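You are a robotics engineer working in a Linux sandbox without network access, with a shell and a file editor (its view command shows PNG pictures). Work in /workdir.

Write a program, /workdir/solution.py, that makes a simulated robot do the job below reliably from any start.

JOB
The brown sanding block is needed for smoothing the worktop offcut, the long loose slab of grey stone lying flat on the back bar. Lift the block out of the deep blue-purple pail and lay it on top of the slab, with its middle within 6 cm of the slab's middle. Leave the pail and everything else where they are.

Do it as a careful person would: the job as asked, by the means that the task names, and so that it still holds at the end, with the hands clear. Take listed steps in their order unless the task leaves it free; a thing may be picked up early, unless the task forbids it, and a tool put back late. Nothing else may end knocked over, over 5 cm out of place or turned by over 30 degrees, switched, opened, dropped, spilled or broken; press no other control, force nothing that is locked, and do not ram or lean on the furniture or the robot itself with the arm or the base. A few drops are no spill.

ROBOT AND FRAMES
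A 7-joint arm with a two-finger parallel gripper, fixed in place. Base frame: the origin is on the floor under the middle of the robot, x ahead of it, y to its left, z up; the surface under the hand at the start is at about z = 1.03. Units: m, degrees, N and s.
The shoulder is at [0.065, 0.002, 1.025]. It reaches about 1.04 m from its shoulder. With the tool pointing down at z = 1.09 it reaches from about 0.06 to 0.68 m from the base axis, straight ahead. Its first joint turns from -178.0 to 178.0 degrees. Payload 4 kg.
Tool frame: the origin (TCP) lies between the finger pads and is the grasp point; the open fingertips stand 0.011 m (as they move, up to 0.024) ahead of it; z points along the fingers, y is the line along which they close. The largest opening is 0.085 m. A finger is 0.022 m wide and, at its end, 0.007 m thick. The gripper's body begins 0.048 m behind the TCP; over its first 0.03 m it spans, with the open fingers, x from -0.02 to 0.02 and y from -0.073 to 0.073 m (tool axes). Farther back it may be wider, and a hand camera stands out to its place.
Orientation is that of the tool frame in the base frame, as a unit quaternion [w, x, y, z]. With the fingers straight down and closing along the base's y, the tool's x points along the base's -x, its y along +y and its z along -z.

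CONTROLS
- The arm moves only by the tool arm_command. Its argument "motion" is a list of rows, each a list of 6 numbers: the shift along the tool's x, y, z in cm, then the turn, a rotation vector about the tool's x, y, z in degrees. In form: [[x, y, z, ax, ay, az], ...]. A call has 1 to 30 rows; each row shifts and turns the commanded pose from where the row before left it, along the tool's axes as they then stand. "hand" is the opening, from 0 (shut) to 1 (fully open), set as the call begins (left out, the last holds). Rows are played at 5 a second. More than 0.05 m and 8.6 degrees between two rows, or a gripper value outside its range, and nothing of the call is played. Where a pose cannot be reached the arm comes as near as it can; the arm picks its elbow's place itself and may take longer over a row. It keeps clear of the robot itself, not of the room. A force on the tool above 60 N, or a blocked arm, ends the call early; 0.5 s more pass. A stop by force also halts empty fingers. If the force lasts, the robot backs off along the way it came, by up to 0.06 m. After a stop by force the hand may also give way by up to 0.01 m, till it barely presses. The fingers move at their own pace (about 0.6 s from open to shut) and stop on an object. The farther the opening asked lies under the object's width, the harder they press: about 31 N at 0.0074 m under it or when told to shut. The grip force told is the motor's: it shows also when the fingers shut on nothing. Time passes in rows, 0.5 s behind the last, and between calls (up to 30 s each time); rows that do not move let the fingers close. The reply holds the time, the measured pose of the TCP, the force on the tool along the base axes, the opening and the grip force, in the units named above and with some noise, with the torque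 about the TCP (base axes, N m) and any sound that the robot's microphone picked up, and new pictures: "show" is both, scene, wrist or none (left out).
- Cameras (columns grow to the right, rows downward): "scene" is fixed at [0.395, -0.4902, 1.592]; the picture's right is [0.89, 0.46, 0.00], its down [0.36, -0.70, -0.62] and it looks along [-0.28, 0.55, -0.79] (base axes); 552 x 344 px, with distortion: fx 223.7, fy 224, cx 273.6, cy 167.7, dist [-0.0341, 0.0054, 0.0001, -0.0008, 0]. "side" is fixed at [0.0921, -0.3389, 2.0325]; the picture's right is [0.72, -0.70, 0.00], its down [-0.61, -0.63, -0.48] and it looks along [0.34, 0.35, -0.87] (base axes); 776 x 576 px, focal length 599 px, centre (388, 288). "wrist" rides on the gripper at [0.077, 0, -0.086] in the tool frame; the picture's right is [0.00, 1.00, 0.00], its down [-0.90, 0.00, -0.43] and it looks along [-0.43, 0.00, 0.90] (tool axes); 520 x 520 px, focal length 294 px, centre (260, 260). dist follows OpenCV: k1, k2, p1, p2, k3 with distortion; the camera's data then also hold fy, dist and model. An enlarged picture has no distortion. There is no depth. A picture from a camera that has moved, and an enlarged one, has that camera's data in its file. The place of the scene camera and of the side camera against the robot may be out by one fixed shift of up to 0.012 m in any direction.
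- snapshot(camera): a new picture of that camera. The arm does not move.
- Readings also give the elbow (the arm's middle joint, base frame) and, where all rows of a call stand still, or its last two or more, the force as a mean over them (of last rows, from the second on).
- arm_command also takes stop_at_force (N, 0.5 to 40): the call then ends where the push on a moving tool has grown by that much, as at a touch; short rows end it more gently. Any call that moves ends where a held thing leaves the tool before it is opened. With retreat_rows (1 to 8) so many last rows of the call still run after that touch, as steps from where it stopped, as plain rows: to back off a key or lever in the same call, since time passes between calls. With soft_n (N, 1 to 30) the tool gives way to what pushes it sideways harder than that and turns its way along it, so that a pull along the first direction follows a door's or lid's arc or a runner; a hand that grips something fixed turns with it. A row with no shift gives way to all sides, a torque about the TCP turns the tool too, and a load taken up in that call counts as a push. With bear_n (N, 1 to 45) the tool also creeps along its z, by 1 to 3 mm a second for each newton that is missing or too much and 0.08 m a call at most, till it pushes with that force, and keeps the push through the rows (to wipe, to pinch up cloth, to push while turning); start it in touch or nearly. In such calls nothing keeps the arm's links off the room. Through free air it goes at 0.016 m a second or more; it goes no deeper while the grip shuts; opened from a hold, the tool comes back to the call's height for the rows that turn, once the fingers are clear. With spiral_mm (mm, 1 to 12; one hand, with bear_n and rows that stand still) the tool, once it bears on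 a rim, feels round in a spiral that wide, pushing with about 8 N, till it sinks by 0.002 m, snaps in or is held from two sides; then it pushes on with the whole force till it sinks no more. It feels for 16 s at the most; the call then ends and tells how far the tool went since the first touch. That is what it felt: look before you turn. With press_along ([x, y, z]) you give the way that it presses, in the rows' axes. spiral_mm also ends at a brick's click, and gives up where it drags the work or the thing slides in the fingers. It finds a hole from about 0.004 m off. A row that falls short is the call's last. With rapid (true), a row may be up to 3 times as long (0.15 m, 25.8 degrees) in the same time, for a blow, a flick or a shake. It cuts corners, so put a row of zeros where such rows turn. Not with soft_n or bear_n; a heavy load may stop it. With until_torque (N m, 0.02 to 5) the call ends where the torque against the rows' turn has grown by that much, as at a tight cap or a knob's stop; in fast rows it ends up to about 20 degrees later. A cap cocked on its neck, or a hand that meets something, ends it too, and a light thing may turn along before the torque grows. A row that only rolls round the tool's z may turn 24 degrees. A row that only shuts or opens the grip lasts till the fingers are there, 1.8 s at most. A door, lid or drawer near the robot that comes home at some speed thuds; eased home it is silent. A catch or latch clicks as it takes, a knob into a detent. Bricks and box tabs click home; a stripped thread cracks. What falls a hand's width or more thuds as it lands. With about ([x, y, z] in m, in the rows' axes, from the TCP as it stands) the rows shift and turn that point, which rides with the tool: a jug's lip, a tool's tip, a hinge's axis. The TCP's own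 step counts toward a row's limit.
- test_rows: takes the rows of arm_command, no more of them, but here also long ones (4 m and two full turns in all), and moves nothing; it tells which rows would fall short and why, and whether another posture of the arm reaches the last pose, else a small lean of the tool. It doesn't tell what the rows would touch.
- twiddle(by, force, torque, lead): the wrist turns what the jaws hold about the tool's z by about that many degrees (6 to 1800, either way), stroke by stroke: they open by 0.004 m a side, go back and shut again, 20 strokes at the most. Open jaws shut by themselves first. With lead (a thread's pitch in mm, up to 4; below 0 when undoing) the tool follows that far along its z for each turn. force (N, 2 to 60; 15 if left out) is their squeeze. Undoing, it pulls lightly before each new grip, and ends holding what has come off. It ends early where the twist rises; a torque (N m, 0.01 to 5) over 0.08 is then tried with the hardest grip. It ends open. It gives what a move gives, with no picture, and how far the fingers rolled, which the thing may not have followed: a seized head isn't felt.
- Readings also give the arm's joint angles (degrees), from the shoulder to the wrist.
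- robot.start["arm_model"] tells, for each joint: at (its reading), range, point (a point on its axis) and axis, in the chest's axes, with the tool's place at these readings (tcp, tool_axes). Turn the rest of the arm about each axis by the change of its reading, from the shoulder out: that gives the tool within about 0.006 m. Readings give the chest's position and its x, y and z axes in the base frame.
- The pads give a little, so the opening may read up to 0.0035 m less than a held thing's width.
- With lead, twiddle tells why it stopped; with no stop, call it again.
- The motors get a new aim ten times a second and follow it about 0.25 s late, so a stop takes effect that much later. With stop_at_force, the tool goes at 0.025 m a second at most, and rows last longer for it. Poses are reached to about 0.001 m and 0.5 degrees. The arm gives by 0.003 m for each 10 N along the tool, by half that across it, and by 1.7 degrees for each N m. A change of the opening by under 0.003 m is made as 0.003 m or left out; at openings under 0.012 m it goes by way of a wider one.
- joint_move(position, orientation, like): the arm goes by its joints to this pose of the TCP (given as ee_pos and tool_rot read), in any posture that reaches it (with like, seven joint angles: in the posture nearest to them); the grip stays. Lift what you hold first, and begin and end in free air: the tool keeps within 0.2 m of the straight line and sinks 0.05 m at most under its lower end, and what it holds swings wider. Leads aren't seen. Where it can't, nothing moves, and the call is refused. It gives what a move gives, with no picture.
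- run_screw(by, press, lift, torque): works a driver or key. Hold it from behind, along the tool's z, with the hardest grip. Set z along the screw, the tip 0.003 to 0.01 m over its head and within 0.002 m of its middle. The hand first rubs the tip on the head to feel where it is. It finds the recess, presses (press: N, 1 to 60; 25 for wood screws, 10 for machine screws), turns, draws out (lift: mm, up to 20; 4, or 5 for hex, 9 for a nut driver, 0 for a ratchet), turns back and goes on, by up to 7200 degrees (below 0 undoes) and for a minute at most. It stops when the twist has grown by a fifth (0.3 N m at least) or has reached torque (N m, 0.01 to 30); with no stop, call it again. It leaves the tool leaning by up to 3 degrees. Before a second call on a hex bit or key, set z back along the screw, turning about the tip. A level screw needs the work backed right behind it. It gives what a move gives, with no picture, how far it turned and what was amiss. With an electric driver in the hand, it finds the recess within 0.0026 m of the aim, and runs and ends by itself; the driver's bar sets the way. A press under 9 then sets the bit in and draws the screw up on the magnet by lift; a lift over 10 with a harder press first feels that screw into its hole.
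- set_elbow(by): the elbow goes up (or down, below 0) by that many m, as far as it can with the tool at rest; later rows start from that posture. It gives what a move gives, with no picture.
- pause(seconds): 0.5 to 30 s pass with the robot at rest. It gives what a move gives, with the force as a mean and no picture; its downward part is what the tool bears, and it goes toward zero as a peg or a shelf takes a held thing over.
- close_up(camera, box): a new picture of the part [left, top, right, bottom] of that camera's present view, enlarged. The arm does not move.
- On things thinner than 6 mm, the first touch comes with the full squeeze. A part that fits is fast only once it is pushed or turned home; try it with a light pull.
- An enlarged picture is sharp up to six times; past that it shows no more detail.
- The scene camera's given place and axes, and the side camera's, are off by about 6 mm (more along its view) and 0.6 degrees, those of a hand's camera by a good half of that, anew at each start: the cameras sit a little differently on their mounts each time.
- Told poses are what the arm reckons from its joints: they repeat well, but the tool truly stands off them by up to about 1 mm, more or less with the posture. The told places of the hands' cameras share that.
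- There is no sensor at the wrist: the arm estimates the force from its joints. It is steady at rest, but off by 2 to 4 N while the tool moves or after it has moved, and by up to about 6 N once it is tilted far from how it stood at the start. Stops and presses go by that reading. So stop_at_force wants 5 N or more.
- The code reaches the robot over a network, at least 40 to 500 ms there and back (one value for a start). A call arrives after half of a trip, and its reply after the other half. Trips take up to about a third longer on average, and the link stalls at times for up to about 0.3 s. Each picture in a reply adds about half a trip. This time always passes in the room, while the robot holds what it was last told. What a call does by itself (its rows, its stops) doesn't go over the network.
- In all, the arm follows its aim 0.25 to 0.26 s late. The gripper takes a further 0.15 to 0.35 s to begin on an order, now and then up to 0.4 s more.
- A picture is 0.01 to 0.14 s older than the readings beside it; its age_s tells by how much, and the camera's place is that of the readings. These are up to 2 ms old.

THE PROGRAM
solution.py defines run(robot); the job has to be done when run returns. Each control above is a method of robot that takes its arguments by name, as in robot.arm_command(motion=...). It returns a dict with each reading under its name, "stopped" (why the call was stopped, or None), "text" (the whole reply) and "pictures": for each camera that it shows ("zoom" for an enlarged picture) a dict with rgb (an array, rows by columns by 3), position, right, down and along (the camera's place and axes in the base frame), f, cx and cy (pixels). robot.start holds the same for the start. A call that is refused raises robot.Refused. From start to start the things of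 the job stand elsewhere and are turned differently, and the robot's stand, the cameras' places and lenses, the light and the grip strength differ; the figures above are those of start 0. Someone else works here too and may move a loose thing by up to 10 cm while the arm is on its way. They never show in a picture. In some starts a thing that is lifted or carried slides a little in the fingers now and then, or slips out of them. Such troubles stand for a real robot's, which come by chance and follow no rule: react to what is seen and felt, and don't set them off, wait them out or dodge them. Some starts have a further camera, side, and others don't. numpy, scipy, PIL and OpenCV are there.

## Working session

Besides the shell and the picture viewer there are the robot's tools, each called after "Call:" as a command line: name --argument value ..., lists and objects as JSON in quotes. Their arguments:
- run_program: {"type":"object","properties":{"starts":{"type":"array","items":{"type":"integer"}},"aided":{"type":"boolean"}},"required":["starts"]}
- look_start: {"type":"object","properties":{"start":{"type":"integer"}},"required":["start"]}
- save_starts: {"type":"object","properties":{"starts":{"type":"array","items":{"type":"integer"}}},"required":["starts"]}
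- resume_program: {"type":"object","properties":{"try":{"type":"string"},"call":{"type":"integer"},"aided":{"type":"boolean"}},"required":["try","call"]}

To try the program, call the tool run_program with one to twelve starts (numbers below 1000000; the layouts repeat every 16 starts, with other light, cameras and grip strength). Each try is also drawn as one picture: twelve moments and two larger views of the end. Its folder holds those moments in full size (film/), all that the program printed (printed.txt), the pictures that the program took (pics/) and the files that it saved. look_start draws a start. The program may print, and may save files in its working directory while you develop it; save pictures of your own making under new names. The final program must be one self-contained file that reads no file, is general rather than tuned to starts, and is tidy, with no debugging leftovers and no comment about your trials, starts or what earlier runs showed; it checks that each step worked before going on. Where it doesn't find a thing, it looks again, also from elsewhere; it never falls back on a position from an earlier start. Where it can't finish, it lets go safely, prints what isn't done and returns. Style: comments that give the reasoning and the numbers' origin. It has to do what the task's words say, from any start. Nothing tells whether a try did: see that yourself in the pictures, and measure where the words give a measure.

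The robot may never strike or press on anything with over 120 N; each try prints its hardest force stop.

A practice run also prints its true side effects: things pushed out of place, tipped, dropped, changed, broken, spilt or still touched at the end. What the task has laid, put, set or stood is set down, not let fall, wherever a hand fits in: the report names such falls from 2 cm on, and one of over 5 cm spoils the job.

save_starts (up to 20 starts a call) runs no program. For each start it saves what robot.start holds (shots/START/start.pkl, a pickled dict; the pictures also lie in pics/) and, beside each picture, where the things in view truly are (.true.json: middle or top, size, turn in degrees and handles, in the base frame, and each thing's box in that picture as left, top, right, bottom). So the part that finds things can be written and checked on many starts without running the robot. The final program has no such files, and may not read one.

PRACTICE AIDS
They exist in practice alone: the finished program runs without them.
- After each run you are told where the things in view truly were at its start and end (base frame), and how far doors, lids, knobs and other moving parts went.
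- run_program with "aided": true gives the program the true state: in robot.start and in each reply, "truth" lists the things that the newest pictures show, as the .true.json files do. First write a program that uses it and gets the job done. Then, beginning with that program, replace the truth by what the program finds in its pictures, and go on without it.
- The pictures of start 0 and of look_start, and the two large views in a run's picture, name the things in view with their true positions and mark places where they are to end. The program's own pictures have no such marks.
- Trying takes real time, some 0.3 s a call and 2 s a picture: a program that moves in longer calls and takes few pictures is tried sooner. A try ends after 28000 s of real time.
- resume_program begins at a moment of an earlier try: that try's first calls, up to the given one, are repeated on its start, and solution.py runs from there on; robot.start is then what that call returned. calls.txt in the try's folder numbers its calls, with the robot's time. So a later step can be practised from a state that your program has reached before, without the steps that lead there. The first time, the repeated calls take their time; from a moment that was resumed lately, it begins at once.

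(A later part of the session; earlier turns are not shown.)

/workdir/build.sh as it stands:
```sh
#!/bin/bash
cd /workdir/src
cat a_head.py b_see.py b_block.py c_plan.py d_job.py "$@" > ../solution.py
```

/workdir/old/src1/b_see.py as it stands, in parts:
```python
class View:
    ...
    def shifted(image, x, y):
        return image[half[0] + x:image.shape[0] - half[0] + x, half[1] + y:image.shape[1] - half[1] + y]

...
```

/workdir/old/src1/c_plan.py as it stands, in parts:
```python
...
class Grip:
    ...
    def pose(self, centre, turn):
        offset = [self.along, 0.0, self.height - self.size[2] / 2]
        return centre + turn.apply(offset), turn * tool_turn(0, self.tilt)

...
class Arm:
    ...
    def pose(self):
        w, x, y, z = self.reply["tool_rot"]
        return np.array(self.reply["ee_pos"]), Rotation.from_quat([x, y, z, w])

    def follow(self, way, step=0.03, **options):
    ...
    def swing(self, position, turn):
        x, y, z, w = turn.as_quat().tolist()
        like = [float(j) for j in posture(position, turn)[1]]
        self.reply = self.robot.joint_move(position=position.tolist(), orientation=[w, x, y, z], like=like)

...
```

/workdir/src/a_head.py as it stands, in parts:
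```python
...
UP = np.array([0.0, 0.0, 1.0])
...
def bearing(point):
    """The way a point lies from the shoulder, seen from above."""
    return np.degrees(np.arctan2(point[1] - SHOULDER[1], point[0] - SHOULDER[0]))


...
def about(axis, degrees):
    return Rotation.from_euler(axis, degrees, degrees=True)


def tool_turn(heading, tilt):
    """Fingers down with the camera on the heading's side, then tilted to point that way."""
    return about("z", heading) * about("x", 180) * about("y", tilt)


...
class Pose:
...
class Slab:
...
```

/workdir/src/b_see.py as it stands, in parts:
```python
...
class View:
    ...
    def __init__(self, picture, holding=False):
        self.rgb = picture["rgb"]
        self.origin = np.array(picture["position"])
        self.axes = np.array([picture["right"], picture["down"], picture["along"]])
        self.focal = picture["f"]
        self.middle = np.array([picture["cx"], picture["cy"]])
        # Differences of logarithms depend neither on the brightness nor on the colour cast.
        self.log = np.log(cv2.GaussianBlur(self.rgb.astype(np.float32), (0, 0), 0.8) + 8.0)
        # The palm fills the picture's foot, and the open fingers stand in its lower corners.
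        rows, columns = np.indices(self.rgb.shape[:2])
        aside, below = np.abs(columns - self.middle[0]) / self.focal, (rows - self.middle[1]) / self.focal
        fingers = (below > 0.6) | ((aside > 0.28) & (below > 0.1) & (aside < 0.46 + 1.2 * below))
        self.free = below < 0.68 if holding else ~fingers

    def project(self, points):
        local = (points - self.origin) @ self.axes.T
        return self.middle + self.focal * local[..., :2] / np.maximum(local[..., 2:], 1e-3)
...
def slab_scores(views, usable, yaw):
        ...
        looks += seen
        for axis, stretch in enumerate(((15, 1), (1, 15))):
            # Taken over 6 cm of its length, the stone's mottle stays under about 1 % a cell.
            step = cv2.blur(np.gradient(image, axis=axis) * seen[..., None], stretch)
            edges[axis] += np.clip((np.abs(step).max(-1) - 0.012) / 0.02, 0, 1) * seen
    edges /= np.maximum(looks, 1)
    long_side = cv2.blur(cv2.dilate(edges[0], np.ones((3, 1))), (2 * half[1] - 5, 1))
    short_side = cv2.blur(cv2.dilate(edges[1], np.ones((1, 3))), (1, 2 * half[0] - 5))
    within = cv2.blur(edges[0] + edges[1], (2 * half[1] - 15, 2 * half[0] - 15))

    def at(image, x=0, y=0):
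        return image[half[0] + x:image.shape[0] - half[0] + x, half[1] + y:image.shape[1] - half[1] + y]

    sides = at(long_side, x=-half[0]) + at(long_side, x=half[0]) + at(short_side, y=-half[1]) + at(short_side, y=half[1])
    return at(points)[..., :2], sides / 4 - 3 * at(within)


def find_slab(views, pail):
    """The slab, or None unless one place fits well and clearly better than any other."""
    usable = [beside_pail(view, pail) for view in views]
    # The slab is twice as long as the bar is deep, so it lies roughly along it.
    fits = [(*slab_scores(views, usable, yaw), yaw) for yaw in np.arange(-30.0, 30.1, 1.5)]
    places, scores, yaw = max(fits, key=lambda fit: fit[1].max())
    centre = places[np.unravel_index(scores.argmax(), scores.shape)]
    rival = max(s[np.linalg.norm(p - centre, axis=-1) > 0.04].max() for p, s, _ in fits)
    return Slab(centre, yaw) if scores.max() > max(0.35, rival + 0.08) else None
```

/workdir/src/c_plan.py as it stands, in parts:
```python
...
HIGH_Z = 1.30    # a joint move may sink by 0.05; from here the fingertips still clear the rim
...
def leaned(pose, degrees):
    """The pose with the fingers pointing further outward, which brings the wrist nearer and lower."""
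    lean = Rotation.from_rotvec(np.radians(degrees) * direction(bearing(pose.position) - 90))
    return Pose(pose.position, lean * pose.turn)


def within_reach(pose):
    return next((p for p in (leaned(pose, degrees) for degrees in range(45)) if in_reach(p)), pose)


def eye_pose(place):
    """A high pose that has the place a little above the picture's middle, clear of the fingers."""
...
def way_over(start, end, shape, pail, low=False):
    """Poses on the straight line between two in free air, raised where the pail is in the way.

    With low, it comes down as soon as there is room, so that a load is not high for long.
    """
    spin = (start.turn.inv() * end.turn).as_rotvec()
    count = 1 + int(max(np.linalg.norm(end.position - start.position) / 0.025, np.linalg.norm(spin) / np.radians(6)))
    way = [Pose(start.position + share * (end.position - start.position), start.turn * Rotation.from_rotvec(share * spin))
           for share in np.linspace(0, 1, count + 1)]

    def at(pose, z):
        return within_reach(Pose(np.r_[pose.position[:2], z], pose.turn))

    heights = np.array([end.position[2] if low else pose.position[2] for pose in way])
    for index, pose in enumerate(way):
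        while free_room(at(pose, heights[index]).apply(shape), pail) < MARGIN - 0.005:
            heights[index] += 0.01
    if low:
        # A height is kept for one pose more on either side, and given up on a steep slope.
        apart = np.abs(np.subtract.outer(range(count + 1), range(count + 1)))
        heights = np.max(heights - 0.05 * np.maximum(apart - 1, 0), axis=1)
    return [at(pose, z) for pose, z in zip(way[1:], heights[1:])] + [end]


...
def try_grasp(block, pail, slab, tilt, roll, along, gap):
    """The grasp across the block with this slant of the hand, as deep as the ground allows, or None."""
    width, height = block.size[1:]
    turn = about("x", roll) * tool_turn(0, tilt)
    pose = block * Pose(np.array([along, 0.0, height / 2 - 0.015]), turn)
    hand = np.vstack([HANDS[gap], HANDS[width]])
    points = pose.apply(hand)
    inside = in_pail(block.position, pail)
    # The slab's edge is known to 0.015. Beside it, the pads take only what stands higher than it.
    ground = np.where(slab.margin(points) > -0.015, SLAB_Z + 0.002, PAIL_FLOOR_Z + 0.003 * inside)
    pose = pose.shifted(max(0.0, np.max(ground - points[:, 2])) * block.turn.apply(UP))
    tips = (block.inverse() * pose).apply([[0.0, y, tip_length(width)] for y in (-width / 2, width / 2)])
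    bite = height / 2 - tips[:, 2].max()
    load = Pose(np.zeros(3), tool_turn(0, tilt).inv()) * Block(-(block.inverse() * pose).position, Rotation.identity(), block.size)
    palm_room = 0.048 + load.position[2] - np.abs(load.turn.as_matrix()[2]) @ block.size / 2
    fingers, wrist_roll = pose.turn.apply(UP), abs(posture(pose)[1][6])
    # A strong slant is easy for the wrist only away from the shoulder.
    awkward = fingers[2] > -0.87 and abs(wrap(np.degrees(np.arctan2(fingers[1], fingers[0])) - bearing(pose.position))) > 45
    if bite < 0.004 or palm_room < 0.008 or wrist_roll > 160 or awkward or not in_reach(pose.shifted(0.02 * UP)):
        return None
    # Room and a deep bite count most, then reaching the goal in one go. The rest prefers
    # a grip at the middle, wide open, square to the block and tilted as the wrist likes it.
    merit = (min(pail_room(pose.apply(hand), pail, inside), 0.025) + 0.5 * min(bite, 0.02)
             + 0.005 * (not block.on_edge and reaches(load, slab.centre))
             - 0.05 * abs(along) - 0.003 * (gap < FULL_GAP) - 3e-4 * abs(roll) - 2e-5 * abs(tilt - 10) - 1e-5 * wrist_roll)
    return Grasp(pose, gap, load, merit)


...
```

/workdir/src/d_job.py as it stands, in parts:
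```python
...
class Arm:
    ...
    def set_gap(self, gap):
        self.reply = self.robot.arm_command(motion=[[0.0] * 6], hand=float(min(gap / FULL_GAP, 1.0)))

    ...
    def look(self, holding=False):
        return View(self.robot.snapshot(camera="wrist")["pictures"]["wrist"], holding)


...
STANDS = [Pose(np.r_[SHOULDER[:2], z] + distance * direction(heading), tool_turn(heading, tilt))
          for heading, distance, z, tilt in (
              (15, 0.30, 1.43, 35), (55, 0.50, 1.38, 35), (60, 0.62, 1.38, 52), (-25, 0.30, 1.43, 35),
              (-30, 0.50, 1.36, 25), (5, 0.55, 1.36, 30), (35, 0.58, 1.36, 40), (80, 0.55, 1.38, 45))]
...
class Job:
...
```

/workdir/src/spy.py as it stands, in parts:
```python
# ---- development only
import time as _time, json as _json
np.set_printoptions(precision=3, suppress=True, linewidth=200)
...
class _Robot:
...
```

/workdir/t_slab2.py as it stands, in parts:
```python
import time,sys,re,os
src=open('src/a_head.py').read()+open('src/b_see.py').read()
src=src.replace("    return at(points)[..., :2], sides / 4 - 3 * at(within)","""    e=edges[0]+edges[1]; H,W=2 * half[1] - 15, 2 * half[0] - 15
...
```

```bash
cd /workdir && for n in 16 18 21; do echo == $n; grep -v "find_pail\|joint_move\|find_block\|find_slab" runs/007_start$n/printed.txt | awk '/plan_grasp/{p=1} p{print} /lay ->/{p=0}' | sed 's/offcut.*//' | cut -c1-190 | head -42; done
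```

```text
== 16
   plan_grasp -> Grasp(Pose([ 0.458 -0.329  1.057] z [-0.208 -0.001 -0.978] x [-0.978 -0.006  0.208]) gap 0.085 merit 0.0385 load Block([-0.002 -0.     0.008] yaw -0 slant 168.0 h 0.03)) (0.
14 arm_command 24 {'hand': 1.0} t 43.2 [0.4618, -0.3283, 1.2722] [ -27   27   21   30   -2  111 -138] F [0.6, 1.3, 0.7] gap 0.0853 0.1 
15 arm_command 1 {'stop_at_force': 8} t 44.0 [0.4618, -0.3286, 1.2728] [ -27   27   20   31   -3  110 -138] F [-0.6, 0.8, 2.3] gap 0.0853 0.0 
16 snapshot block [0.459, -0.33, 1.049] 0.0 0 
   follow_block -> Block([ 0.459 -0.33   1.049] yaw -0 slant 0.0 h 0.03) (0.0s)
17 arm_command 8 {'stop_at_force': 8} t 51.3 [0.4591, -0.3281, 1.1117] [ -28   38   20   43   -4  110 -136] F [-0.9, 0.5, 0.0] gap 0.0853 0.1 
18 snapshot block [0.433, -0.345, 1.049] 0.0 0 
   follow_block -> Block([ 0.435 -0.344  1.049] yaw 0 slant 0.0 h 0.03) (0.0s)
   pick -> None (0.6s)
19 arm_command 30 {} t 58.2 [0.4179, -0.2945, 1.2963] [-37   7   0  58   3  90 -19] F [1.2, 0.3, 0.8] gap 0.0853 0.1 
20 arm_command 4 {} t 59.6 [0.4125, -0.2901, 1.3006] [-39   6   0  58   0  91   0] F [-0.2, 1.7, 0.4] gap 0.0853 0.1 
21 arm_command 1 {'hand': 1.0} t 60.5 [0.4126, -0.2902, 1.3004] [-39   6   0  58   0  91   0] F [-0.1, 1.6, 0.3] gap 0.0853 0.1 
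23 snapshot block [0.433, -0.345, 1.049] 0.0 0 
25 snapshot block [0.433, -0.345, 1.049] 0.0 0 
27 snapshot block [0.433, -0.345, 1.049] 0.0 0 
28 arm_command 23 {} t 75.6 [0.331, -0.1278, 1.4296] [ 56 -18  30  50  38 114 -24] F [0.2, 2.9, 0.1] gap 0.0853 0.2 
29 snapshot block [0.433, -0.345, 1.049] 0.0 0 
31 snapshot block [0.433, -0.345, 1.049] 0.0 0 
32 arm_command 3 {} t 87.7 [0.3688, -0.3222, 1.2996] [-36   4  12  60  -2  90   2] F [1.1, 3.0, 0.0] gap 0.0853 0.0 
33 snapshot block [0.433, -0.345, 1.049] 0.0 0 
   settled -> Block([ 0.432 -0.344  1.049] yaw -0 slant 0.0 h 0.03) (0.0s)
   plan_grasp -> Grasp(Pose([ 0.458 -0.344  1.063] z [-0.208 -0.136 -0.969] x [-0.978  0.031  0.206]) gap 0.074 merit 0.0293 load Block([ 0.022 -0.     0.019] yaw -0 slant 168.0 h 0.03)) (0.
34 arm_command 24 {'hand': 0.8705882352941176} t 95.2 [0.4581, -0.3432, 1.2765] [ -26   28   18   29    6  110 -139] F [0.2, -0.5, 0.4] gap 0.0743 0.1 
35 arm_command 1 {'stop_at_force': 8} t 96.0 [0.458, -0.343, 1.2775] [ -25   28   19   30    6  110 -140] F [-0.4, -1.0, 1.0] gap 0.0739 0.0 
36 snapshot block [0.433, -0.345, 1.049] 0.0 0 
   follow_block -> Block([ 0.434 -0.345  1.049] yaw -0 slant 0.0 h 0.03) (0.0s)
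37 arm_command 8 {'stop_at_force': 8} t 103.3 [0.457, -0.3436, 1.1171] [ -27   35   16   47    5  104 -140] F [0.0, 2.0, -0.5] gap 0.0743 0.0 
38 snapshot block [0.433, -0.345, 1.049] 0.0 0 
   follow_block -> Block([ 0.435 -0.344  1.049] yaw -0 slant 0.0 h 0.03) (0.0s)
39 arm_command 15 {'stop_at_force': 7} t 107.2 [0.4603, -0.3442, 1.0612] [ -25   35   16   58    5   93 -142] F [0.3, 0.3, 1.9] gap 0.0739 0.0 
40 arm_command 1 {'hand': 0.0} t 108.7 [0.4602, -0.3446, 1.0622] [ -25   35   16   58    5   93 -142] F [0.3, -0.7, 0.7] gap 0.0649 42.7 
   pick -> Block([ 0.022 -0.     0.019] yaw -0 slant 168.0 h 0.03) (0.6s)
   plan_spot -> [0.506 0.294] (0.0s)
41 arm_command 14 {} t 112.7 [0.4679, -0.3324, 1.3161] [ -22   25   20   28    6  108 -142] F [-0.1, 1.4, -0.3] gap 0.0632 42.5 
42 snapshot block [0.447, -0.339, 1.294] 2.0 27 
   follow_block -> Block([ 0.449 -0.34   1.29 ] yaw -178 slant 29.5 h 0.03) (0.0s)
   plan_spot -> [0.506 0.294] (0.0s)
43 arm_command 30 {} t 116.4 [0.4718, -0.1489, 1.2755] [  29   37  110   49  -39  117 -175] F [-0.5, 0.7, 1.2] gap 0.0632 42.1 
44 arm_command 2 {} t 117.6 [0.4474, -0.1508, 1.2709] [  31   37  116   54  -39  118 -175] F [0.0, 0.6, -1.0] gap 0.0632 42.8 
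45 snapshot block [0.435, -0.138, 1.245] -51.0 27 
   follow_block -> Block([ 0.437 -0.14   1.243] yaw 129 slant 27.5 h 0.03) (0.0s)
   plan_spot -> [0.506 0.294] (0.0s)
== 18
   plan_grasp -> Grasp(Pose([ 0.528 -0.09   1.057] z [ 0.105 -0.001 -0.995] x [ 0.995 -0.006  0.105]) gap 0.085 merit 0.0342 load Block([ 0.011 -0.     0.009] yaw -0 slant 174.0 h 0.03)) (0.
14 arm_command 5 {'hand': 1.0} t 31.5 [0.5279, -0.0899, 1.2714] [-14  21  -6  38   1 110  10] F [0.2, -1.2, -0.9] gap 0.0853 0.0 
15 arm_command 1 {'stop_at_force': 8} t 32.3 [0.5276, -0.09, 1.2727] [-14  21  -6  38   1 111  10] F [0.5, -1.4, -0.3] gap 0.0853 0.0 
16 snapshot block [0.54, -0.089, 1.049] 0.0 0 
   follow_block -> Block([ 0.541 -0.091  1.049] yaw -0 slant 0.0 h 0.03) (0.0s)
17 arm_command 8 {'stop_at_force': 8} t 39.4 [0.528, -0.0898, 1.1104] [-16  18  -6  73   1  83  10] F [1.6, -1.0, 0.3] gap 0.0853 0.1 
18 snapshot block [0.54, -0.089, 1.049] 0.0 0 
   follow_block -> Block([ 0.541 -0.092  1.049] yaw -0 slant 0.0 h 0.03) (0.0s)
19 arm_command 14 {'stop_at_force': 7} t 43.0 [0.5292, -0.0915, 1.0564] [-16  20  -6  81   1  74  11] F [1.2, -0.8, -1.7] gap 0.0853 0.1 
20 arm_command 1 {'hand': 0.0} t 44.6 [0.5291, -0.0914, 1.0567] [-16  19  -6  81   1  74  11] F [1.1, -0.6, -1.8] gap 0.0619 34.9 
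   pick -> Block([ 0.011 -0.     0.009] yaw -0 slant 174.0 h 0.03) (0.5s)
   plan_spot -> [0.516 0.461] (0.0s)
21 arm_command 11 {} t 47.4 [0.5246, -0.0912, 1.2715] [-15  21  -5  39   0 110  11] F [0.8, -1.7, -0.2] gap 0.0619 34.9 
22 snapshot block [0.536, -0.091, 1.265] 0.0 4 
   follow_block -> Block([ 0.537 -0.094  1.26 ] yaw 0 slant 2.7 h 0.03) (0.0s)
   plan_spot -> [0.516 0.461] (0.0s)
23 arm_command 28 {} t 54.1 [0.5068, 0.4534, 1.1053] [ 41  46 -18  28  15 100  -5] F [0.8, -0.7, 1.2] gap 0.0109 0.0 STOP stopped in row 28: the held thing left the tool; the commanded pose 
   carry -> None (0.1s)
   lay -> False (0.1s)
== 21
   plan_grasp -> Grasp(Pose([ 0.495 -0.143  1.057] z [ 0.208 -0.001 -0.978] x [ 0.978 -0.005  0.208]) gap 0.085 merit 0.0393 load Block([-0.002 -0.     0.008] yaw -0 slant 168.0 h 0.03)) (0.
14 arm_command 6 {'hand': 1.0} t 38.3 [0.4948, -0.1425, 1.2718] [-18  16   6  46  -6 107  20] F [0.0, -0.6, 0.8] gap 0.0851 0.0 
15 arm_command 1 {'stop_at_force': 8} t 39.3 [0.4954, -0.1433, 1.2719] [-18  17   5  46  -7 107  21] F [-0.7, -1.0, -0.6] gap 0.0851 0.1 
16 snapshot block [0.49, -0.147, 1.049] 0.0 0 
   follow_block -> Block([ 0.494 -0.142  1.049] yaw -0 slant 0.0 h 0.03) (0.0s)
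17 arm_command 8 {'stop_at_force': 8} t 46.8 [0.4949, -0.1427, 1.1127] [-18  11   5  83  -5  74  23] F [0.0, -1.5, 1.4] gap 0.0851 0.0 
18 snapshot block [0.457, -0.176, 1.049] -1.0 0 
   follow_block -> None (0.1s)
   pick -> None (0.6s)
19 arm_command 14 {} t 50.9 [0.4367, -0.1239, 1.2997] [-14  -3   4  67   0  90   0] F [0.2, 0.4, 1.2] gap 0.0851 0.0 
20 arm_command 1 {'hand': 1.0} t 51.8 [0.4369, -0.124, 1.2996] [-14  -3   4  67   0  90   0] F [0.2, 0.5, 1.3] gap 0.0851 0.1 
22 snapshot block [0.457, -0.176, 1.049] -1.0 0 
24 snapshot block [0.457, -0.176, 1.049] -1.0 0 
26 snapshot block [0.457, -0.176, 1.049] -1.0 0 
27 arm_command 23 {} t 66.8 [0.3345, -0.1279, 1.4285] [ 55 -17  31  50  37 113 -23] F [-1.0, 0.0, 2.3] gap 0.0851 0.1 
28 snapshot block [0.457, -0.176, 1.049] -1.0 0 
30 snapshot block [0.457, -0.176, 1.049] -1.0 0 
31 arm_command 3 {} t 79.6 [0.3954, -0.1717, 1.2993] [-18  -5   8  70   1  91   0] F [-0.6, 0.3, 2.4] gap 0.0851 0.0 
32 snapshot block [0.457, -0.176, 1.049] -1.0 0 
   settled -> Block([ 0.463 -0.172  1.049] yaw -2 slant 0.0 h 0.03) (0.0s)
   plan_grasp -> Grasp(Pose([ 0.488 -0.173  1.066] z [ 0.097 -0.26  -0.961] x [ 0.995 -0.003  0.101]) gap 0.074 merit 0.0115 load Block([-0.027 -0.     0.014] yaw -0 slant 174.0 h 0.03)) (0.
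33 arm_command 7 {'hand': 0.8705882352941176} t 84.4 [0.4775, -0.1601, 1.2788] [-10  16   3  46  14 108  17] F [-0.2, -2.1, 1.7] gap 0.0741 0.1 
34 arm_command 1 {'stop_at_force': 8} t 85.4 [0.4756, -0.1604, 1.279] [-10  16   3  46  13 108  17] F [0.2, -2.4, 1.5] gap 0.0745 0.0 
35 snapshot block [0.457, -0.176, 1.049] -1.0 0 
   follow_block -> Block([ 0.463 -0.17   1.049] yaw -1 slant 0.0 h 0.03) (0.0s)
36 arm_command 8 {'stop_at_force': 8} t 93.0 [0.4801, -0.16, 1.1183] [-10  12   2  82  13  78   9] F [0.1, -1.6, 2.1] gap 0.0741 0.1 
37 snapshot block [0.457, -0.176, 1.049] -1.0 0 
   follow_block -> Block([ 0.462 -0.171  1.049] yaw -2 slant 0.0 h 0.03) (0.0s)
38 arm_command 15 {'stop_at_force': 7} t 97.3 [0.4866, -0.1726, 1.0664] [-13  14   0  89  15  69   8] F [0.8, -0.3, 2.1] gap 0.0741 0.0 
39 arm_command 1 {'hand': 0.0} t 99.2 [0.4869, -0.1722, 1.0672] [-13  14   0  89  15  69   8] F [1.0, -0.4, 4.7] gap 0.0657 32.4 
   pick -> Block([-0.027 -0.     0.014] yaw -0 slant 174.0 h 0.03) (0.6s)
   plan_spot -> [0.53 0.38] (0.0s)
40 arm_command 14 {} t 101.3 [0.4972, -0.1544, 1.1437] [-11  14  -1  75  14  84   8] F [0.2, -1.5, 0.2] gap 0.0133 1.9 STOP stopped in row 6: the held thing left the tool; the commanded pose
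   carry -> None (0.0s)
   lay -> False (0.0s)
   plan_grasp -> Grasp(Pose([ 0.504 -0.16   1.063] z [ 0.319 -0.106 -0.942] x [0.944 0.122 0.306]) gap 0.085 merit 0.0305 load Block([-0.028 -0.     0.006] yaw 0 slant 162.0 h 0.03)) (0.4s)
55 arm_command 7 {'hand': 1.0} t 137.2 [0.5043, -0.1551, 1.2782] [-17  11   3  54  -1  95  26] F [-0.4, 0.2, 3.2] gap 0.0851 0.1 
56 arm_command 1 {'stop_at_force': 8} t 138.2 [0.5036, -0.1549, 1.2774] [-17  11   3  54  -1  95  26] F [-0.4, 0.3, 2.6] gap 0.0851 0.0 
57 snapshot block [0.473, -0.166, 1.049] 5.0 0 
   follow_block -> Block([ 0.478 -0.159  1.049] yaw 5 slant 0.0 h 0.03) (0.0s)
58 arm_command 8 {'stop_at_force': 8} t 145.8 [0.504, -0.1551, 1.1176] [-18   7   3  89  -1  64  27] F [0.3, -1.3, 3.2] gap 0.0851 0.0 
59 snapshot block [0.473, -0.166, 1.049] 5.0 0 
```

```bash
cd /workdir && python3 - <<'EOF'
def sub(f,a,b):
    s=open(f).read(); assert s.count(a)==1,(f,a,s.count(a)); open(f,'w').write(s.replace(a,b))
sub('src/b_see.py','''        fingers = (below > 0.6) | ((aside > 0.28) & (below > 0.1) & (aside < 0.46 + 1.2 * below))
        self.free = below < 0.68 if holding else ~fingers
''','''        self.free = below < 0.6
        if not holding:
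            self.free &= ~((aside > 0.28) & (below > 0.1) & (aside < 0.46 + 1.2 * below))
''')
sub('src/b_see.py','''    within = cv2.blur(edges[0] + edges[1], (2 * half[1] - 15, 2 * half[0] - 15))
''','''    # The block may lie on the top, so the busiest square of 0.2 is left out of the count.
    top, square = 2 * half - 15, 49
    busiest = cv2.dilate(cv2.blur(edges.sum(0), (square, square)), np.ones(top - square + 1))
    within = cv2.blur(edges.sum(0), (top[1], top[0])) - busiest * square**2 / top.prod()
''')
sub('src/b_see.py','sides / 4 - 3 * at(within)','sides / 4 - 2 * at(within)')
sub('src/b_see.py','''    return Slab(centre, yaw) if scores.max() > max(0.35, rival + 0.08) else None''','''    # Four whole sides score about 0.8; a place that shares two long edges with them, 0.5.
    return Slab(centre, yaw) if scores.max() > max(0.55, rival + 0.08) else None''')
sub('src/c_plan.py','''    spin = (start.turn.inv() * end.turn).as_rotvec()
    count = 1 + int(max(np.linalg.norm(end.position - start.position) / 0.025, np.linalg.norm(spin) / np.radians(6)))
    way = [Pose(start.position + share * (end.position - start.position), start.turn * Rotation.from_rotvec(share * spin))
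           for share in np.linspace(0, 1, count + 1)]
''','''    # Turns are blended as seen from the shoulder, which keeps the last joint off its stops.
    first, last = (about("z", -bearing(pose.position)) * pose.turn for pose in (start, end))
    shift, spin = end.position - start.position, (first.inv() * last).as_rotvec()
    count = 1 + int(max(np.linalg.norm(shift) / 0.025, np.linalg.norm(spin) / np.radians(5)))
    way = []
    for share in np.linspace(0, 1, count + 1):
        position = start.position + share * shift
        way.append(Pose(position, about("z", bearing(position)) * first * Rotation.from_rotvec(share * spin)))
''')
sub('src/c_plan.py',"- 1e-5 * wrist_roll)","- 1e-4 * max(wrist_roll - 70, 0))")
s=open('src/spy.py').read()
s=s.replace('import time as _time, json as _json','''import time as _time, json as _json, builtins as _b
def print(*a):
    with open('spy.txt','a') as f: _b.print(*a,file=f)
    if str(a[0]).startswith(('Done','Not done','#')): _b.print(*a)''')
open('src/spy.py','w').write(s)
EOF
cat > src/dev_drag.py <<'EOF'

def run(robot):
    robot=_Robot(robot); job=Job(robot); arm=job.arm; T=robot.T
    start=arm.pose
    arm.follow([leaned(Pose(np.r_[start.position[:2], HIGH_Z + 0.03], start.turn), 25)], hand=1.0)
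    for s in (STANDS[0],STANDS[3]): arm.swing(s); arm.look()
    c=np.array(T['sanding block']['centre']); arm.swing(eye_pose(c)); arm.look()
    def show(tag): arm.look(); print('#',tag,T['sanding block']['centre'],T['sanding block']['yaw'],T['purple pail']['centre'],arm.pose.position,arm.reply['contact_force'],arm.reply['stopped'])
    R=tool_turn(0,10); arm.set_gap(0)
    arm.follow([within_reach(Pose(np.r_[c[:2],1.27],R)),Pose(np.r_[c[:2],1.11],R)])
    arm.follow([Pose(np.r_[c[:2],1.07],R)],step=0.002,stop_at_force=6); show('touch')
    for bear,d in ((6,[0,0.03,0]),(12,[0,-0.03,0]),(20,[0,0.03,0])):
        arm.follow([arm.pose.shifted(np.zeros(3))]*5,bear_n=bear); show('bear')
        arm.follow([arm.pose.shifted(np.array(d))],step=0.003,bear_n=bear); show(f'drag {bear}')
    arm.follow([arm.pose.shifted(0.05*UP)]); show('up')
EOF
./build.sh spy.py dev_drag.py
```

```text
(no output)
```

Call:
run_program --starts '[25,26]' --aided true

```text
start 25: the program ran to its end; ended at 38 s after 25 calls; force stops 0; side effects: none; picture: runs/008_start25/film.png
truly, at the start (base frame, m): sanding block middle [0.482, -0.23, 1.049], turned 0.0 degrees; worktop offcut middle [0.58, 0.342, 1.04], turned -5.0 degrees; purple pail middle [0.482, -0.23, 1.12], turned 0.0 degrees
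truly, at the end (base frame, m): sanding block middle [0.485, -0.201, 1.049], turned 1.0 degrees; worktop offcut middle [0.58, 0.342, 1.04], turned -5.0 degrees; purple pail middle [0.482, -0.23, 1.12], turned 0.0 degrees; tape roll middle [0.702, -0.17, 1.056], turned 0.0 degrees
# touch [0.482, -0.23, 1.049] 0.0 [0.482, -0.23, 1.12] [ 0.482 -0.23   1.089] [-0.6, 0.3, 0.2] stopped in row 14: the force on the tool changed by as much as was asked; the commanded pose now lies on the row's line, as far along as the tool got
# bear [0.482, -0.23, 1.049] 0.0 [0.482, -0.23, 1.12] [ 0.482 -0.231  1.089] [-2.2, -0.2, 5.8] None
# drag 6 [0.483, -0.202, 1.049] 0.0 [0.482, -0.23, 1.12] [ 0.484 -0.203  1.089] [0.5, -3.5, 5.9] None
# bear [0.483, -0.202, 1.049] 0.0 [0.482, -0.23, 1.12] [ 0.484 -0.203  1.089] [-1.6, -2.7, 12.0] None
# drag 12 [0.484, -0.228, 1.049] 0.0 [0.482, -0.23, 1.12] [ 0.484 -0.228  1.089] [0.3, 5.2, 11.5] None
# bear [0.485, -0.228, 1.049] 0.0 [0.482, -0.23, 1.12] [ 0.485 -0.229  1.089] [-3.5, 5.9, 21.0] None
# drag 20 [0.487, -0.202, 1.049] 1.0 [0.482, -0.23, 1.12] [ 0.486 -0.203  1.089] [1.0, -3.2, 21.3] None
# up [0.485, -0.201, 1.049] 1.0 [0.482, -0.23, 1.12] [ 0.486 -0.201  1.125] [0.8, 0.0, -2.2] None

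start 26: the program ran to its end; ended at 45 s after 26 calls; force stops 0; side effects: none; picture: runs/008_start26/film.png
truly, at the start (base frame, m): sanding block middle [0.59, -0.24, 1.049], turned 0.0 degrees; worktop offcut middle [0.63, 0.36, 1.04], turned 0.0 degrees; purple pail middle [0.59, -0.24, 1.12], turned 0.0 degrees
truly, at the end (base frame, m): sanding block middle [0.593, -0.213, 1.049], turned 1.0 degrees; worktop offcut middle [0.63, 0.36, 1.04], turned 0.0 degrees; purple pail middle [0.59, -0.24, 1.12], turned 0.0 degrees; tape roll middle [0.81, -0.18, 1.056], turned 0.0 degrees
# touch [0.59, -0.24, 1.049] 0.0 [0.59, -0.24, 1.12] [ 0.59  -0.239  1.089] [0.6, -1.2, 3.0] stopped in row 15: the force on the tool changed by as much as was asked; the commanded pose now lies on the row's line, as far along as the tool got
# bear [0.59, -0.24, 1.049] 0.0 [0.59, -0.24, 1.12] [ 0.59  -0.239  1.089] [0.6, -1.3, 5.8] None
# drag 6 [0.591, -0.211, 1.049] 1.0 [0.59, -0.24, 1.12] [ 0.591 -0.211  1.089] [1.2, -1.4, 5.5] None
# bear [0.591, -0.211, 1.049] 1.0 [0.59, -0.24, 1.12] [ 0.591 -0.211  1.089] [-0.2, -1.6, 12.1] None
# drag 12 [0.592, -0.237, 1.049] 1.0 [0.59, -0.24, 1.12] [ 0.593 -0.237  1.089] [0.5, 3.0, 12.7] None
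# bear [0.592, -0.237, 1.049] 1.0 [0.59, -0.24, 1.12] [ 0.593 -0.237  1.089] [-1.6, 3.3, 20.3] None
# drag 20 [0.594, -0.215, 1.049] 1.0 [0.59, -0.24, 1.12] [ 0.594 -0.215  1.089] [2.8, -6.7, 20.9] None
# up [0.593, -0.213, 1.049] 1.0 [0.59, -0.24, 1.12] [ 0.594 -0.21   1.124] [1.8, -1.3, -0.1] None
```

```bash
cd /workdir && ls -la . src && cat build.sh && cat src/a_head.py src/b_see.py
```

```text
.:
total 148
drwxr-xr-x  9 agent agent  4096 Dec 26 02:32 .
drwxr-xr-x 22 root  root   4096 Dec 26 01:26 ..
-rw-r--r--  1 agent agent  1235 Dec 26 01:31 base.py
-rwxr-xr-x  1 agent agent   103 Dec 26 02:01 build.sh
-rw-r--r--  1 agent agent   382 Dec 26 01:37 data.py
-rw-r--r--  1 agent agent  1096 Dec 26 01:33 hand.py
-rw-r--r--  1 agent agent   455 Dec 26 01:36 mm.py
-rw-r--r--  1 agent agent   679 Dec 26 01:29 mont.py
drwxr-xr-x  2 agent agent  4096 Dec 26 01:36 my
drwxr-xr-x  3 agent agent  4096 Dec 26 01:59 old
drwxr-xr-x  2 agent agent  4096 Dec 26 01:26 pics
drwxr-xr-x 45 agent agent  4096 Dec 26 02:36 runs
drwxr-xr-x 17 agent agent  4096 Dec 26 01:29 shots
-rw-r--r--  1 agent agent 44593 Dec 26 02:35 solution.py
drwxr-xr-x  2 agent agent  4096 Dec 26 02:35 src
drwxr-xr-x  3 agent agent  4096 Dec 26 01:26 start0
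-rw-r--r--  1 agent agent   641 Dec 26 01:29 summ.py
-rw-r--r--  1 agent agent  1159 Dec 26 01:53 t_b.py
-rw-r--r--  1 agent agent  1371 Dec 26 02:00 t_load.py
-rw-r--r--  1 agent agent  1965 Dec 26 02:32 t_load2.py
-rw-r--r--  1 agent agent   643 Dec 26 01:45 t_p.py
-rw-r--r--  1 agent agent   516 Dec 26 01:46 t_pail.py
-rw-r--r--  1 agent agent   804 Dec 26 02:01 t_plan.py
-rw-r--r--  1 agent agent   717 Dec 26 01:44 t_slab.py
-rw-r--r--  1 agent agent  1866 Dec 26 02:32 t_slab2.py
-rw-r--r--  1 agent agent   461 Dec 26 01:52 t_v.py
-rw-r--r--  1 agent agent   655 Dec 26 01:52 viz.py

src:
total 64
drwxr-xr-x 2 agent agent  4096 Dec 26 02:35 .
drwxr-xr-x 9 agent agent  4096 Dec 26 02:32 ..
-rw-r--r-- 1 agent agent  4130 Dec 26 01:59 a_head.py
-rw-r--r-- 1 agent agent  8041 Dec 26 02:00 b_block.py
-rw-r--r-- 1 agent agent  6601 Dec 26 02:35 b_see.py
-rw-r--r-- 1 agent agent 11609 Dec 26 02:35 c_plan.py
-rw-r--r-- 1 agent agent 10672 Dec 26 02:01 d_job.py
-rw-r--r-- 1 agent agent  1045 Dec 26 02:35 dev_drag.py
-rw-r--r-- 1 agent agent  2495 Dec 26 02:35 spy.py
#!/bin/bash
cd /workdir/src
cat a_head.py b_see.py b_block.py c_plan.py d_job.py "$@" > ../solution.py
"""Lift the sanding block out of the pail and lay it on the middle of the stone slab.

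The job runs in rounds. Each round finds pail, slab and block afresh with the hand camera,
takes the block from wherever it lies and sets it down on the slab. The job is done when a
round finds the block lying flat at the slab's middle, where the round before set it down.
A slip, a thing that was moved, and a middle that only a second, more slanted grip can
reach are thus all dealt with in the same way: by one more round.

Lengths are in m and angles in degrees, in the base frame unless another is named.
"""
from dataclasses import dataclass, replace
from itertools import product

import cv2
import numpy as np
from scipy.optimize import least_squares
from scipy.spatial.transform import Rotation

# The things' own sizes. Where they stand is always taken from the pictures.
BAR_Z = 1.03                                  # the surface under the hand
SLAB_SIZE = np.array([0.34, 0.84])
SLAB_Z = BAR_Z + 0.02
BLOCK_SIZE = np.array([0.11, 0.062, 0.03])
RIM_Z = BAR_Z + 0.18
PAIL_FLOOR_Z = BAR_Z + 0.004
PAIL_RADII = (0.11, 0.13)                     # outside, at the foot and at the rim
PAIL_WALL = 0.009                             # the wall, and what it may lack of being round

# The arm, as its model gives it.
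SHOULDER = np.array([0.06, 0.0, 1.025])
UPPER_ARM, FOREARM, WRIST_TO_TCP = 0.421, 0.314, 0.31
REACH = 0.718                                 # shoulder to wrist, with the elbow still bent by 25 degrees
WRIST_BEND = 112.0                            # some degrees short of the joint's stop
FULL_GAP = 0.085
UP = np.array([0.0, 0.0, 1.0])


def direction(degrees):
    return np.array([np.cos(np.radians(degrees)), np.sin(np.radians(degrees)), 0.0])


def bearing(point):
    """The way a point lies from the shoulder, seen from above."""
    return np.degrees(np.arctan2(point[1] - SHOULDER[1], point[0] - SHOULDER[0]))


def wrap(degrees):
    return (degrees + 180.0) % 360.0 - 180.0


def about(axis, degrees):
    return Rotation.from_euler(axis, degrees, degrees=True)


def tool_turn(heading, tilt):
    """Fingers down with the camera on the heading's side, then tilted to point that way."""
    return about("z", heading) * about("x", 180) * about("y", tilt)


def box_points(x, y, z):
    """Points at most 0.015 apart along the edges of the box that spans these three ranges."""
    axes = [np.linspace(a, b, int(np.ceil((b - a) / 0.015)) + 1) for a, b in (x, y, z)]
    grid = np.stack(np.meshgrid(*axes), -1).reshape(-1, 3)
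    on_face = np.isclose(grid, grid.min(0)) | np.isclose(grid, grid.max(0))
    return grid[on_face.sum(1) >= 2]


@dataclass
class Pose:
    position: np.ndarray
    turn: Rotation

    def apply(self, points):
        return self.position + self.turn.apply(points)

    def __mul__(self, other):
        return replace(other, position=self.apply(other.position), turn=self.turn * other.turn)

    def inverse(self):
        return Pose(-self.turn.inv().apply(self.position), self.turn.inv())

    def shifted(self, by):
        return replace(self, position=self.position + by)

    def near(self, other, distance, degrees):
        return (np.linalg.norm(self.position - other.position) < distance
                and (self.turn.inv() * other.turn).magnitude() < np.radians(degrees))


@dataclass
class Block(Pose):
    """The block's middle and axes: z stands on its upper face, y runs across that face."""
    size: np.ndarray

    @property
    def points(self):
        return self.apply(box_points(*np.outer(self.size / 2, [-1, 1])))

    @property
    def slant(self):
        return np.degrees(np.arccos(np.clip(self.turn.apply(UP)[2], -1, 1)))

    @property
    def on_edge(self):
        return self.size[2] > BLOCK_SIZE[2]


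@dataclass
class Slab:
    centre: np.ndarray
    yaw: float

    def margin(self, points):
        """How far points lie inside the slab's outline; below 0 outside it."""
        axes = np.array([direction(self.yaw)[:2], direction(self.yaw + 90)[:2]])
        return np.min(SLAB_SIZE / 2 - np.abs((points[..., :2] - self.centre) @ axes.T), axis=-1)


# ---------------------------------------------------------------- seeing

class View:
    """A picture of the hand camera, with the geometry that ties it to the base frame."""

    def __init__(self, picture, holding=False):
        self.rgb = picture["rgb"]
        self.origin = np.array(picture["position"])
        self.axes = np.array([picture["right"], picture["down"], picture["along"]])
        self.focal = picture["f"]
        self.middle = np.array([picture["cx"], picture["cy"]])
        # Differences of logarithms depend neither on the brightness nor on the colour cast.
        self.log = np.log(cv2.GaussianBlur(self.rgb.astype(np.float32), (0, 0), 0.8) + 8.0)
        # The palm fills the picture's foot, and the open fingers stand in its lower corners.
        rows, columns = np.indices(self.rgb.shape[:2])
        aside, below = np.abs(columns - self.middle[0]) / self.focal, (rows - self.middle[1]) / self.focal
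        self.free = below < 0.6
        if not holding:
            self.free &= ~((aside > 0.28) & (below > 0.1) & (aside < 0.46 + 1.2 * below))

    def project(self, points):
        local = (points - self.origin) @ self.axes.T
        return self.middle + self.focal * local[..., :2] / np.maximum(local[..., 2:], 1e-3)

    def on_level(self, pixels, z):
        rays = (np.asarray(pixels) - self.middle) / self.focal @ self.axes[:2] + self.axes[2]
        return self.origin + rays * (z - self.origin[2]) / np.minimum(rays[..., 2:], -1e-3)

    def level_grid(self, z, cell):
        """Points that cover a level square of 1.2 m round the picture's free part."""
        steps = np.arange(-round(0.6 / cell), round(0.6 / cell) + 1) * cell
        middle = self.on_level(self.middle - [0, 0.2 * self.focal], z)
        return middle + np.stack(np.meshgrid(steps, steps, [0.0], indexing="ij"), -1)[:, :, 0]


def sample(image, pixels):
    pixels = pixels.astype(np.float32)
    return cv2.remap(image.astype(np.float32), pixels[..., 0], pixels[..., 1], cv2.INTER_LINEAR)


def disc(radius):
    return cv2.getStructuringElement(cv2.MORPH_ELLIPSE, (2 * radius + 1,) * 2)


def filled(shape, polygon):
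    return cv2.fillPoly(np.zeros(shape, np.uint8), [np.round(polygon).astype(np.int32)], 1) > 0


def find_pail(view):
    """The pail's middle and a score: the share of a rim-sized ring that is purple inside only."""
    cell = 0.003
    points = view.level_grid(RIM_Z, cell)
    pixels = view.project(points)
    purple = sample(view.log @ np.float32([0.4, -1.4, 1.0]), pixels)   # blue and some red, against green
    purple[sample(view.free, pixels) < 0.99] = np.nan
    border = int(PAIL_RADII[1] / cell) + 4
    width = len(points) - 2 * border

    def at(radius, angle):
        x, y = np.round(radius / cell * direction(angle)[:2]).astype(int) + border
        return purple[x:x + width, y:y + width]

    angles = range(0, 360, 5)
    rises = (at(PAIL_RADII[1] - 0.005, a) - at(PAIL_RADII[1] + 0.006, a) for a in angles)
    score = sum(np.nan_to_num(np.clip(rise / 0.25, -1, 1)) for rise in rises) / len(angles)
    return points[border:-border, border:-border][score >= score.max() - 0.03].mean(0)[:2], score.max()


def beside_pail(view, pail):
    """The part of a picture that neither the hand nor the pail covers."""
    ring = np.array([direction(a) for a in range(0, 360, 6)])
    points = np.vstack([np.r_[pail, z] + radius * ring for z, radius in zip((BAR_Z, RIM_Z), PAIL_RADII)])
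    outline = cv2.convexHull(np.clip(view.project(points), -1e4, 1e4).astype(np.float32))[:, 0]
    free = view.free & ~filled(view.free.shape, outline)
    return cv2.erode(free.astype(np.uint8), disc(4), borderType=cv2.BORDER_CONSTANT, borderValue=0)


def slab_scores(views, usable, yaw):
    """For each place on the bar, how well a slab turned by yaw fits there.

    Slab and bar are much the same grey, so the slab is told by its outline: all four sides
    show as straight edges at the height of its top, and no edge crosses the top itself.
    """
    cell = 0.004
    half = np.round(SLAB_SIZE / 2 / cell).astype(int)
    # The slab's middle is sought over all that the arm reaches, 0.5 by 0.75 each way.
    xs, ys = (np.arange(-n, n + 1) * cell for n in half + np.round(np.array([0.5, 0.75]) / cell).astype(int))
    flat = np.stack(np.meshgrid(xs, ys, [0.0], indexing="ij"), -1)[:, :, 0]
    points = [0.55, 0.3, SLAB_Z] + flat @ about("z", yaw).as_matrix().T
    edges, looks = np.zeros((2,) + flat.shape[:2], np.float32), np.zeros(flat.shape[:2], np.float32)
    for view, mask in zip(views, usable):
        pixels = view.project(points)
        image, seen = sample(view.log, pixels), sample(mask, pixels) > 0.99
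        looks += seen
        for axis, stretch in enumerate(((15, 1), (1, 15))):
            # Taken over 6 cm of its length, the stone's mottle stays under about 1 % a cell.
            step = cv2.blur(np.gradient(image, axis=axis) * seen[..., None], stretch)
            edges[axis] += np.clip((np.abs(step).max(-1) - 0.012) / 0.02, 0, 1) * seen
    edges /= np.maximum(looks, 1)
    long_side = cv2.blur(cv2.dilate(edges[0], np.ones((3, 1))), (2 * half[1] - 5, 1))
    short_side = cv2.blur(cv2.dilate(edges[1], np.ones((1, 3))), (1, 2 * half[0] - 5))
    # The block may lie on the top, so the busiest square of 0.2 is left out of the count.
    top, square = 2 * half - 15, 49
    busiest = cv2.dilate(cv2.blur(edges.sum(0), (square, square)), np.ones(top - square + 1))
    within = cv2.blur(edges.sum(0), (top[1], top[0])) - busiest * square**2 / top.prod()

    def at(image, x=0, y=0):
        return image[half[0] + x:image.shape[0] - half[0] + x, half[1] + y:image.shape[1] - half[1] + y]

    sides = at(long_side, x=-half[0]) + at(long_side, x=half[0]) + at(short_side, y=-half[1]) + at(short_side, y=half[1])
    return at(points)[..., :2], sides / 4 - 2 * at(within)


def find_slab(views, pail):
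    """The slab, or None unless one place fits well and clearly better than any other."""
    usable = [beside_pail(view, pail) for view in views]
    # The slab is twice as long as the bar is deep, so it lies roughly along it.
    fits = [(*slab_scores(views, usable, yaw), yaw) for yaw in np.arange(-30.0, 30.1, 1.5)]
    places, scores, yaw = max(fits, key=lambda fit: fit[1].max())
    centre = places[np.unravel_index(scores.argmax(), scores.shape)]
    rival = max(s[np.linalg.norm(p - centre, axis=-1) > 0.04].max() for p, s, _ in fits)
    # Four whole sides score about 0.8; a place that shares two long edges with them, 0.5.
    return Slab(centre, yaw) if scores.max() > max(0.55, rival + 0.08) else None
```

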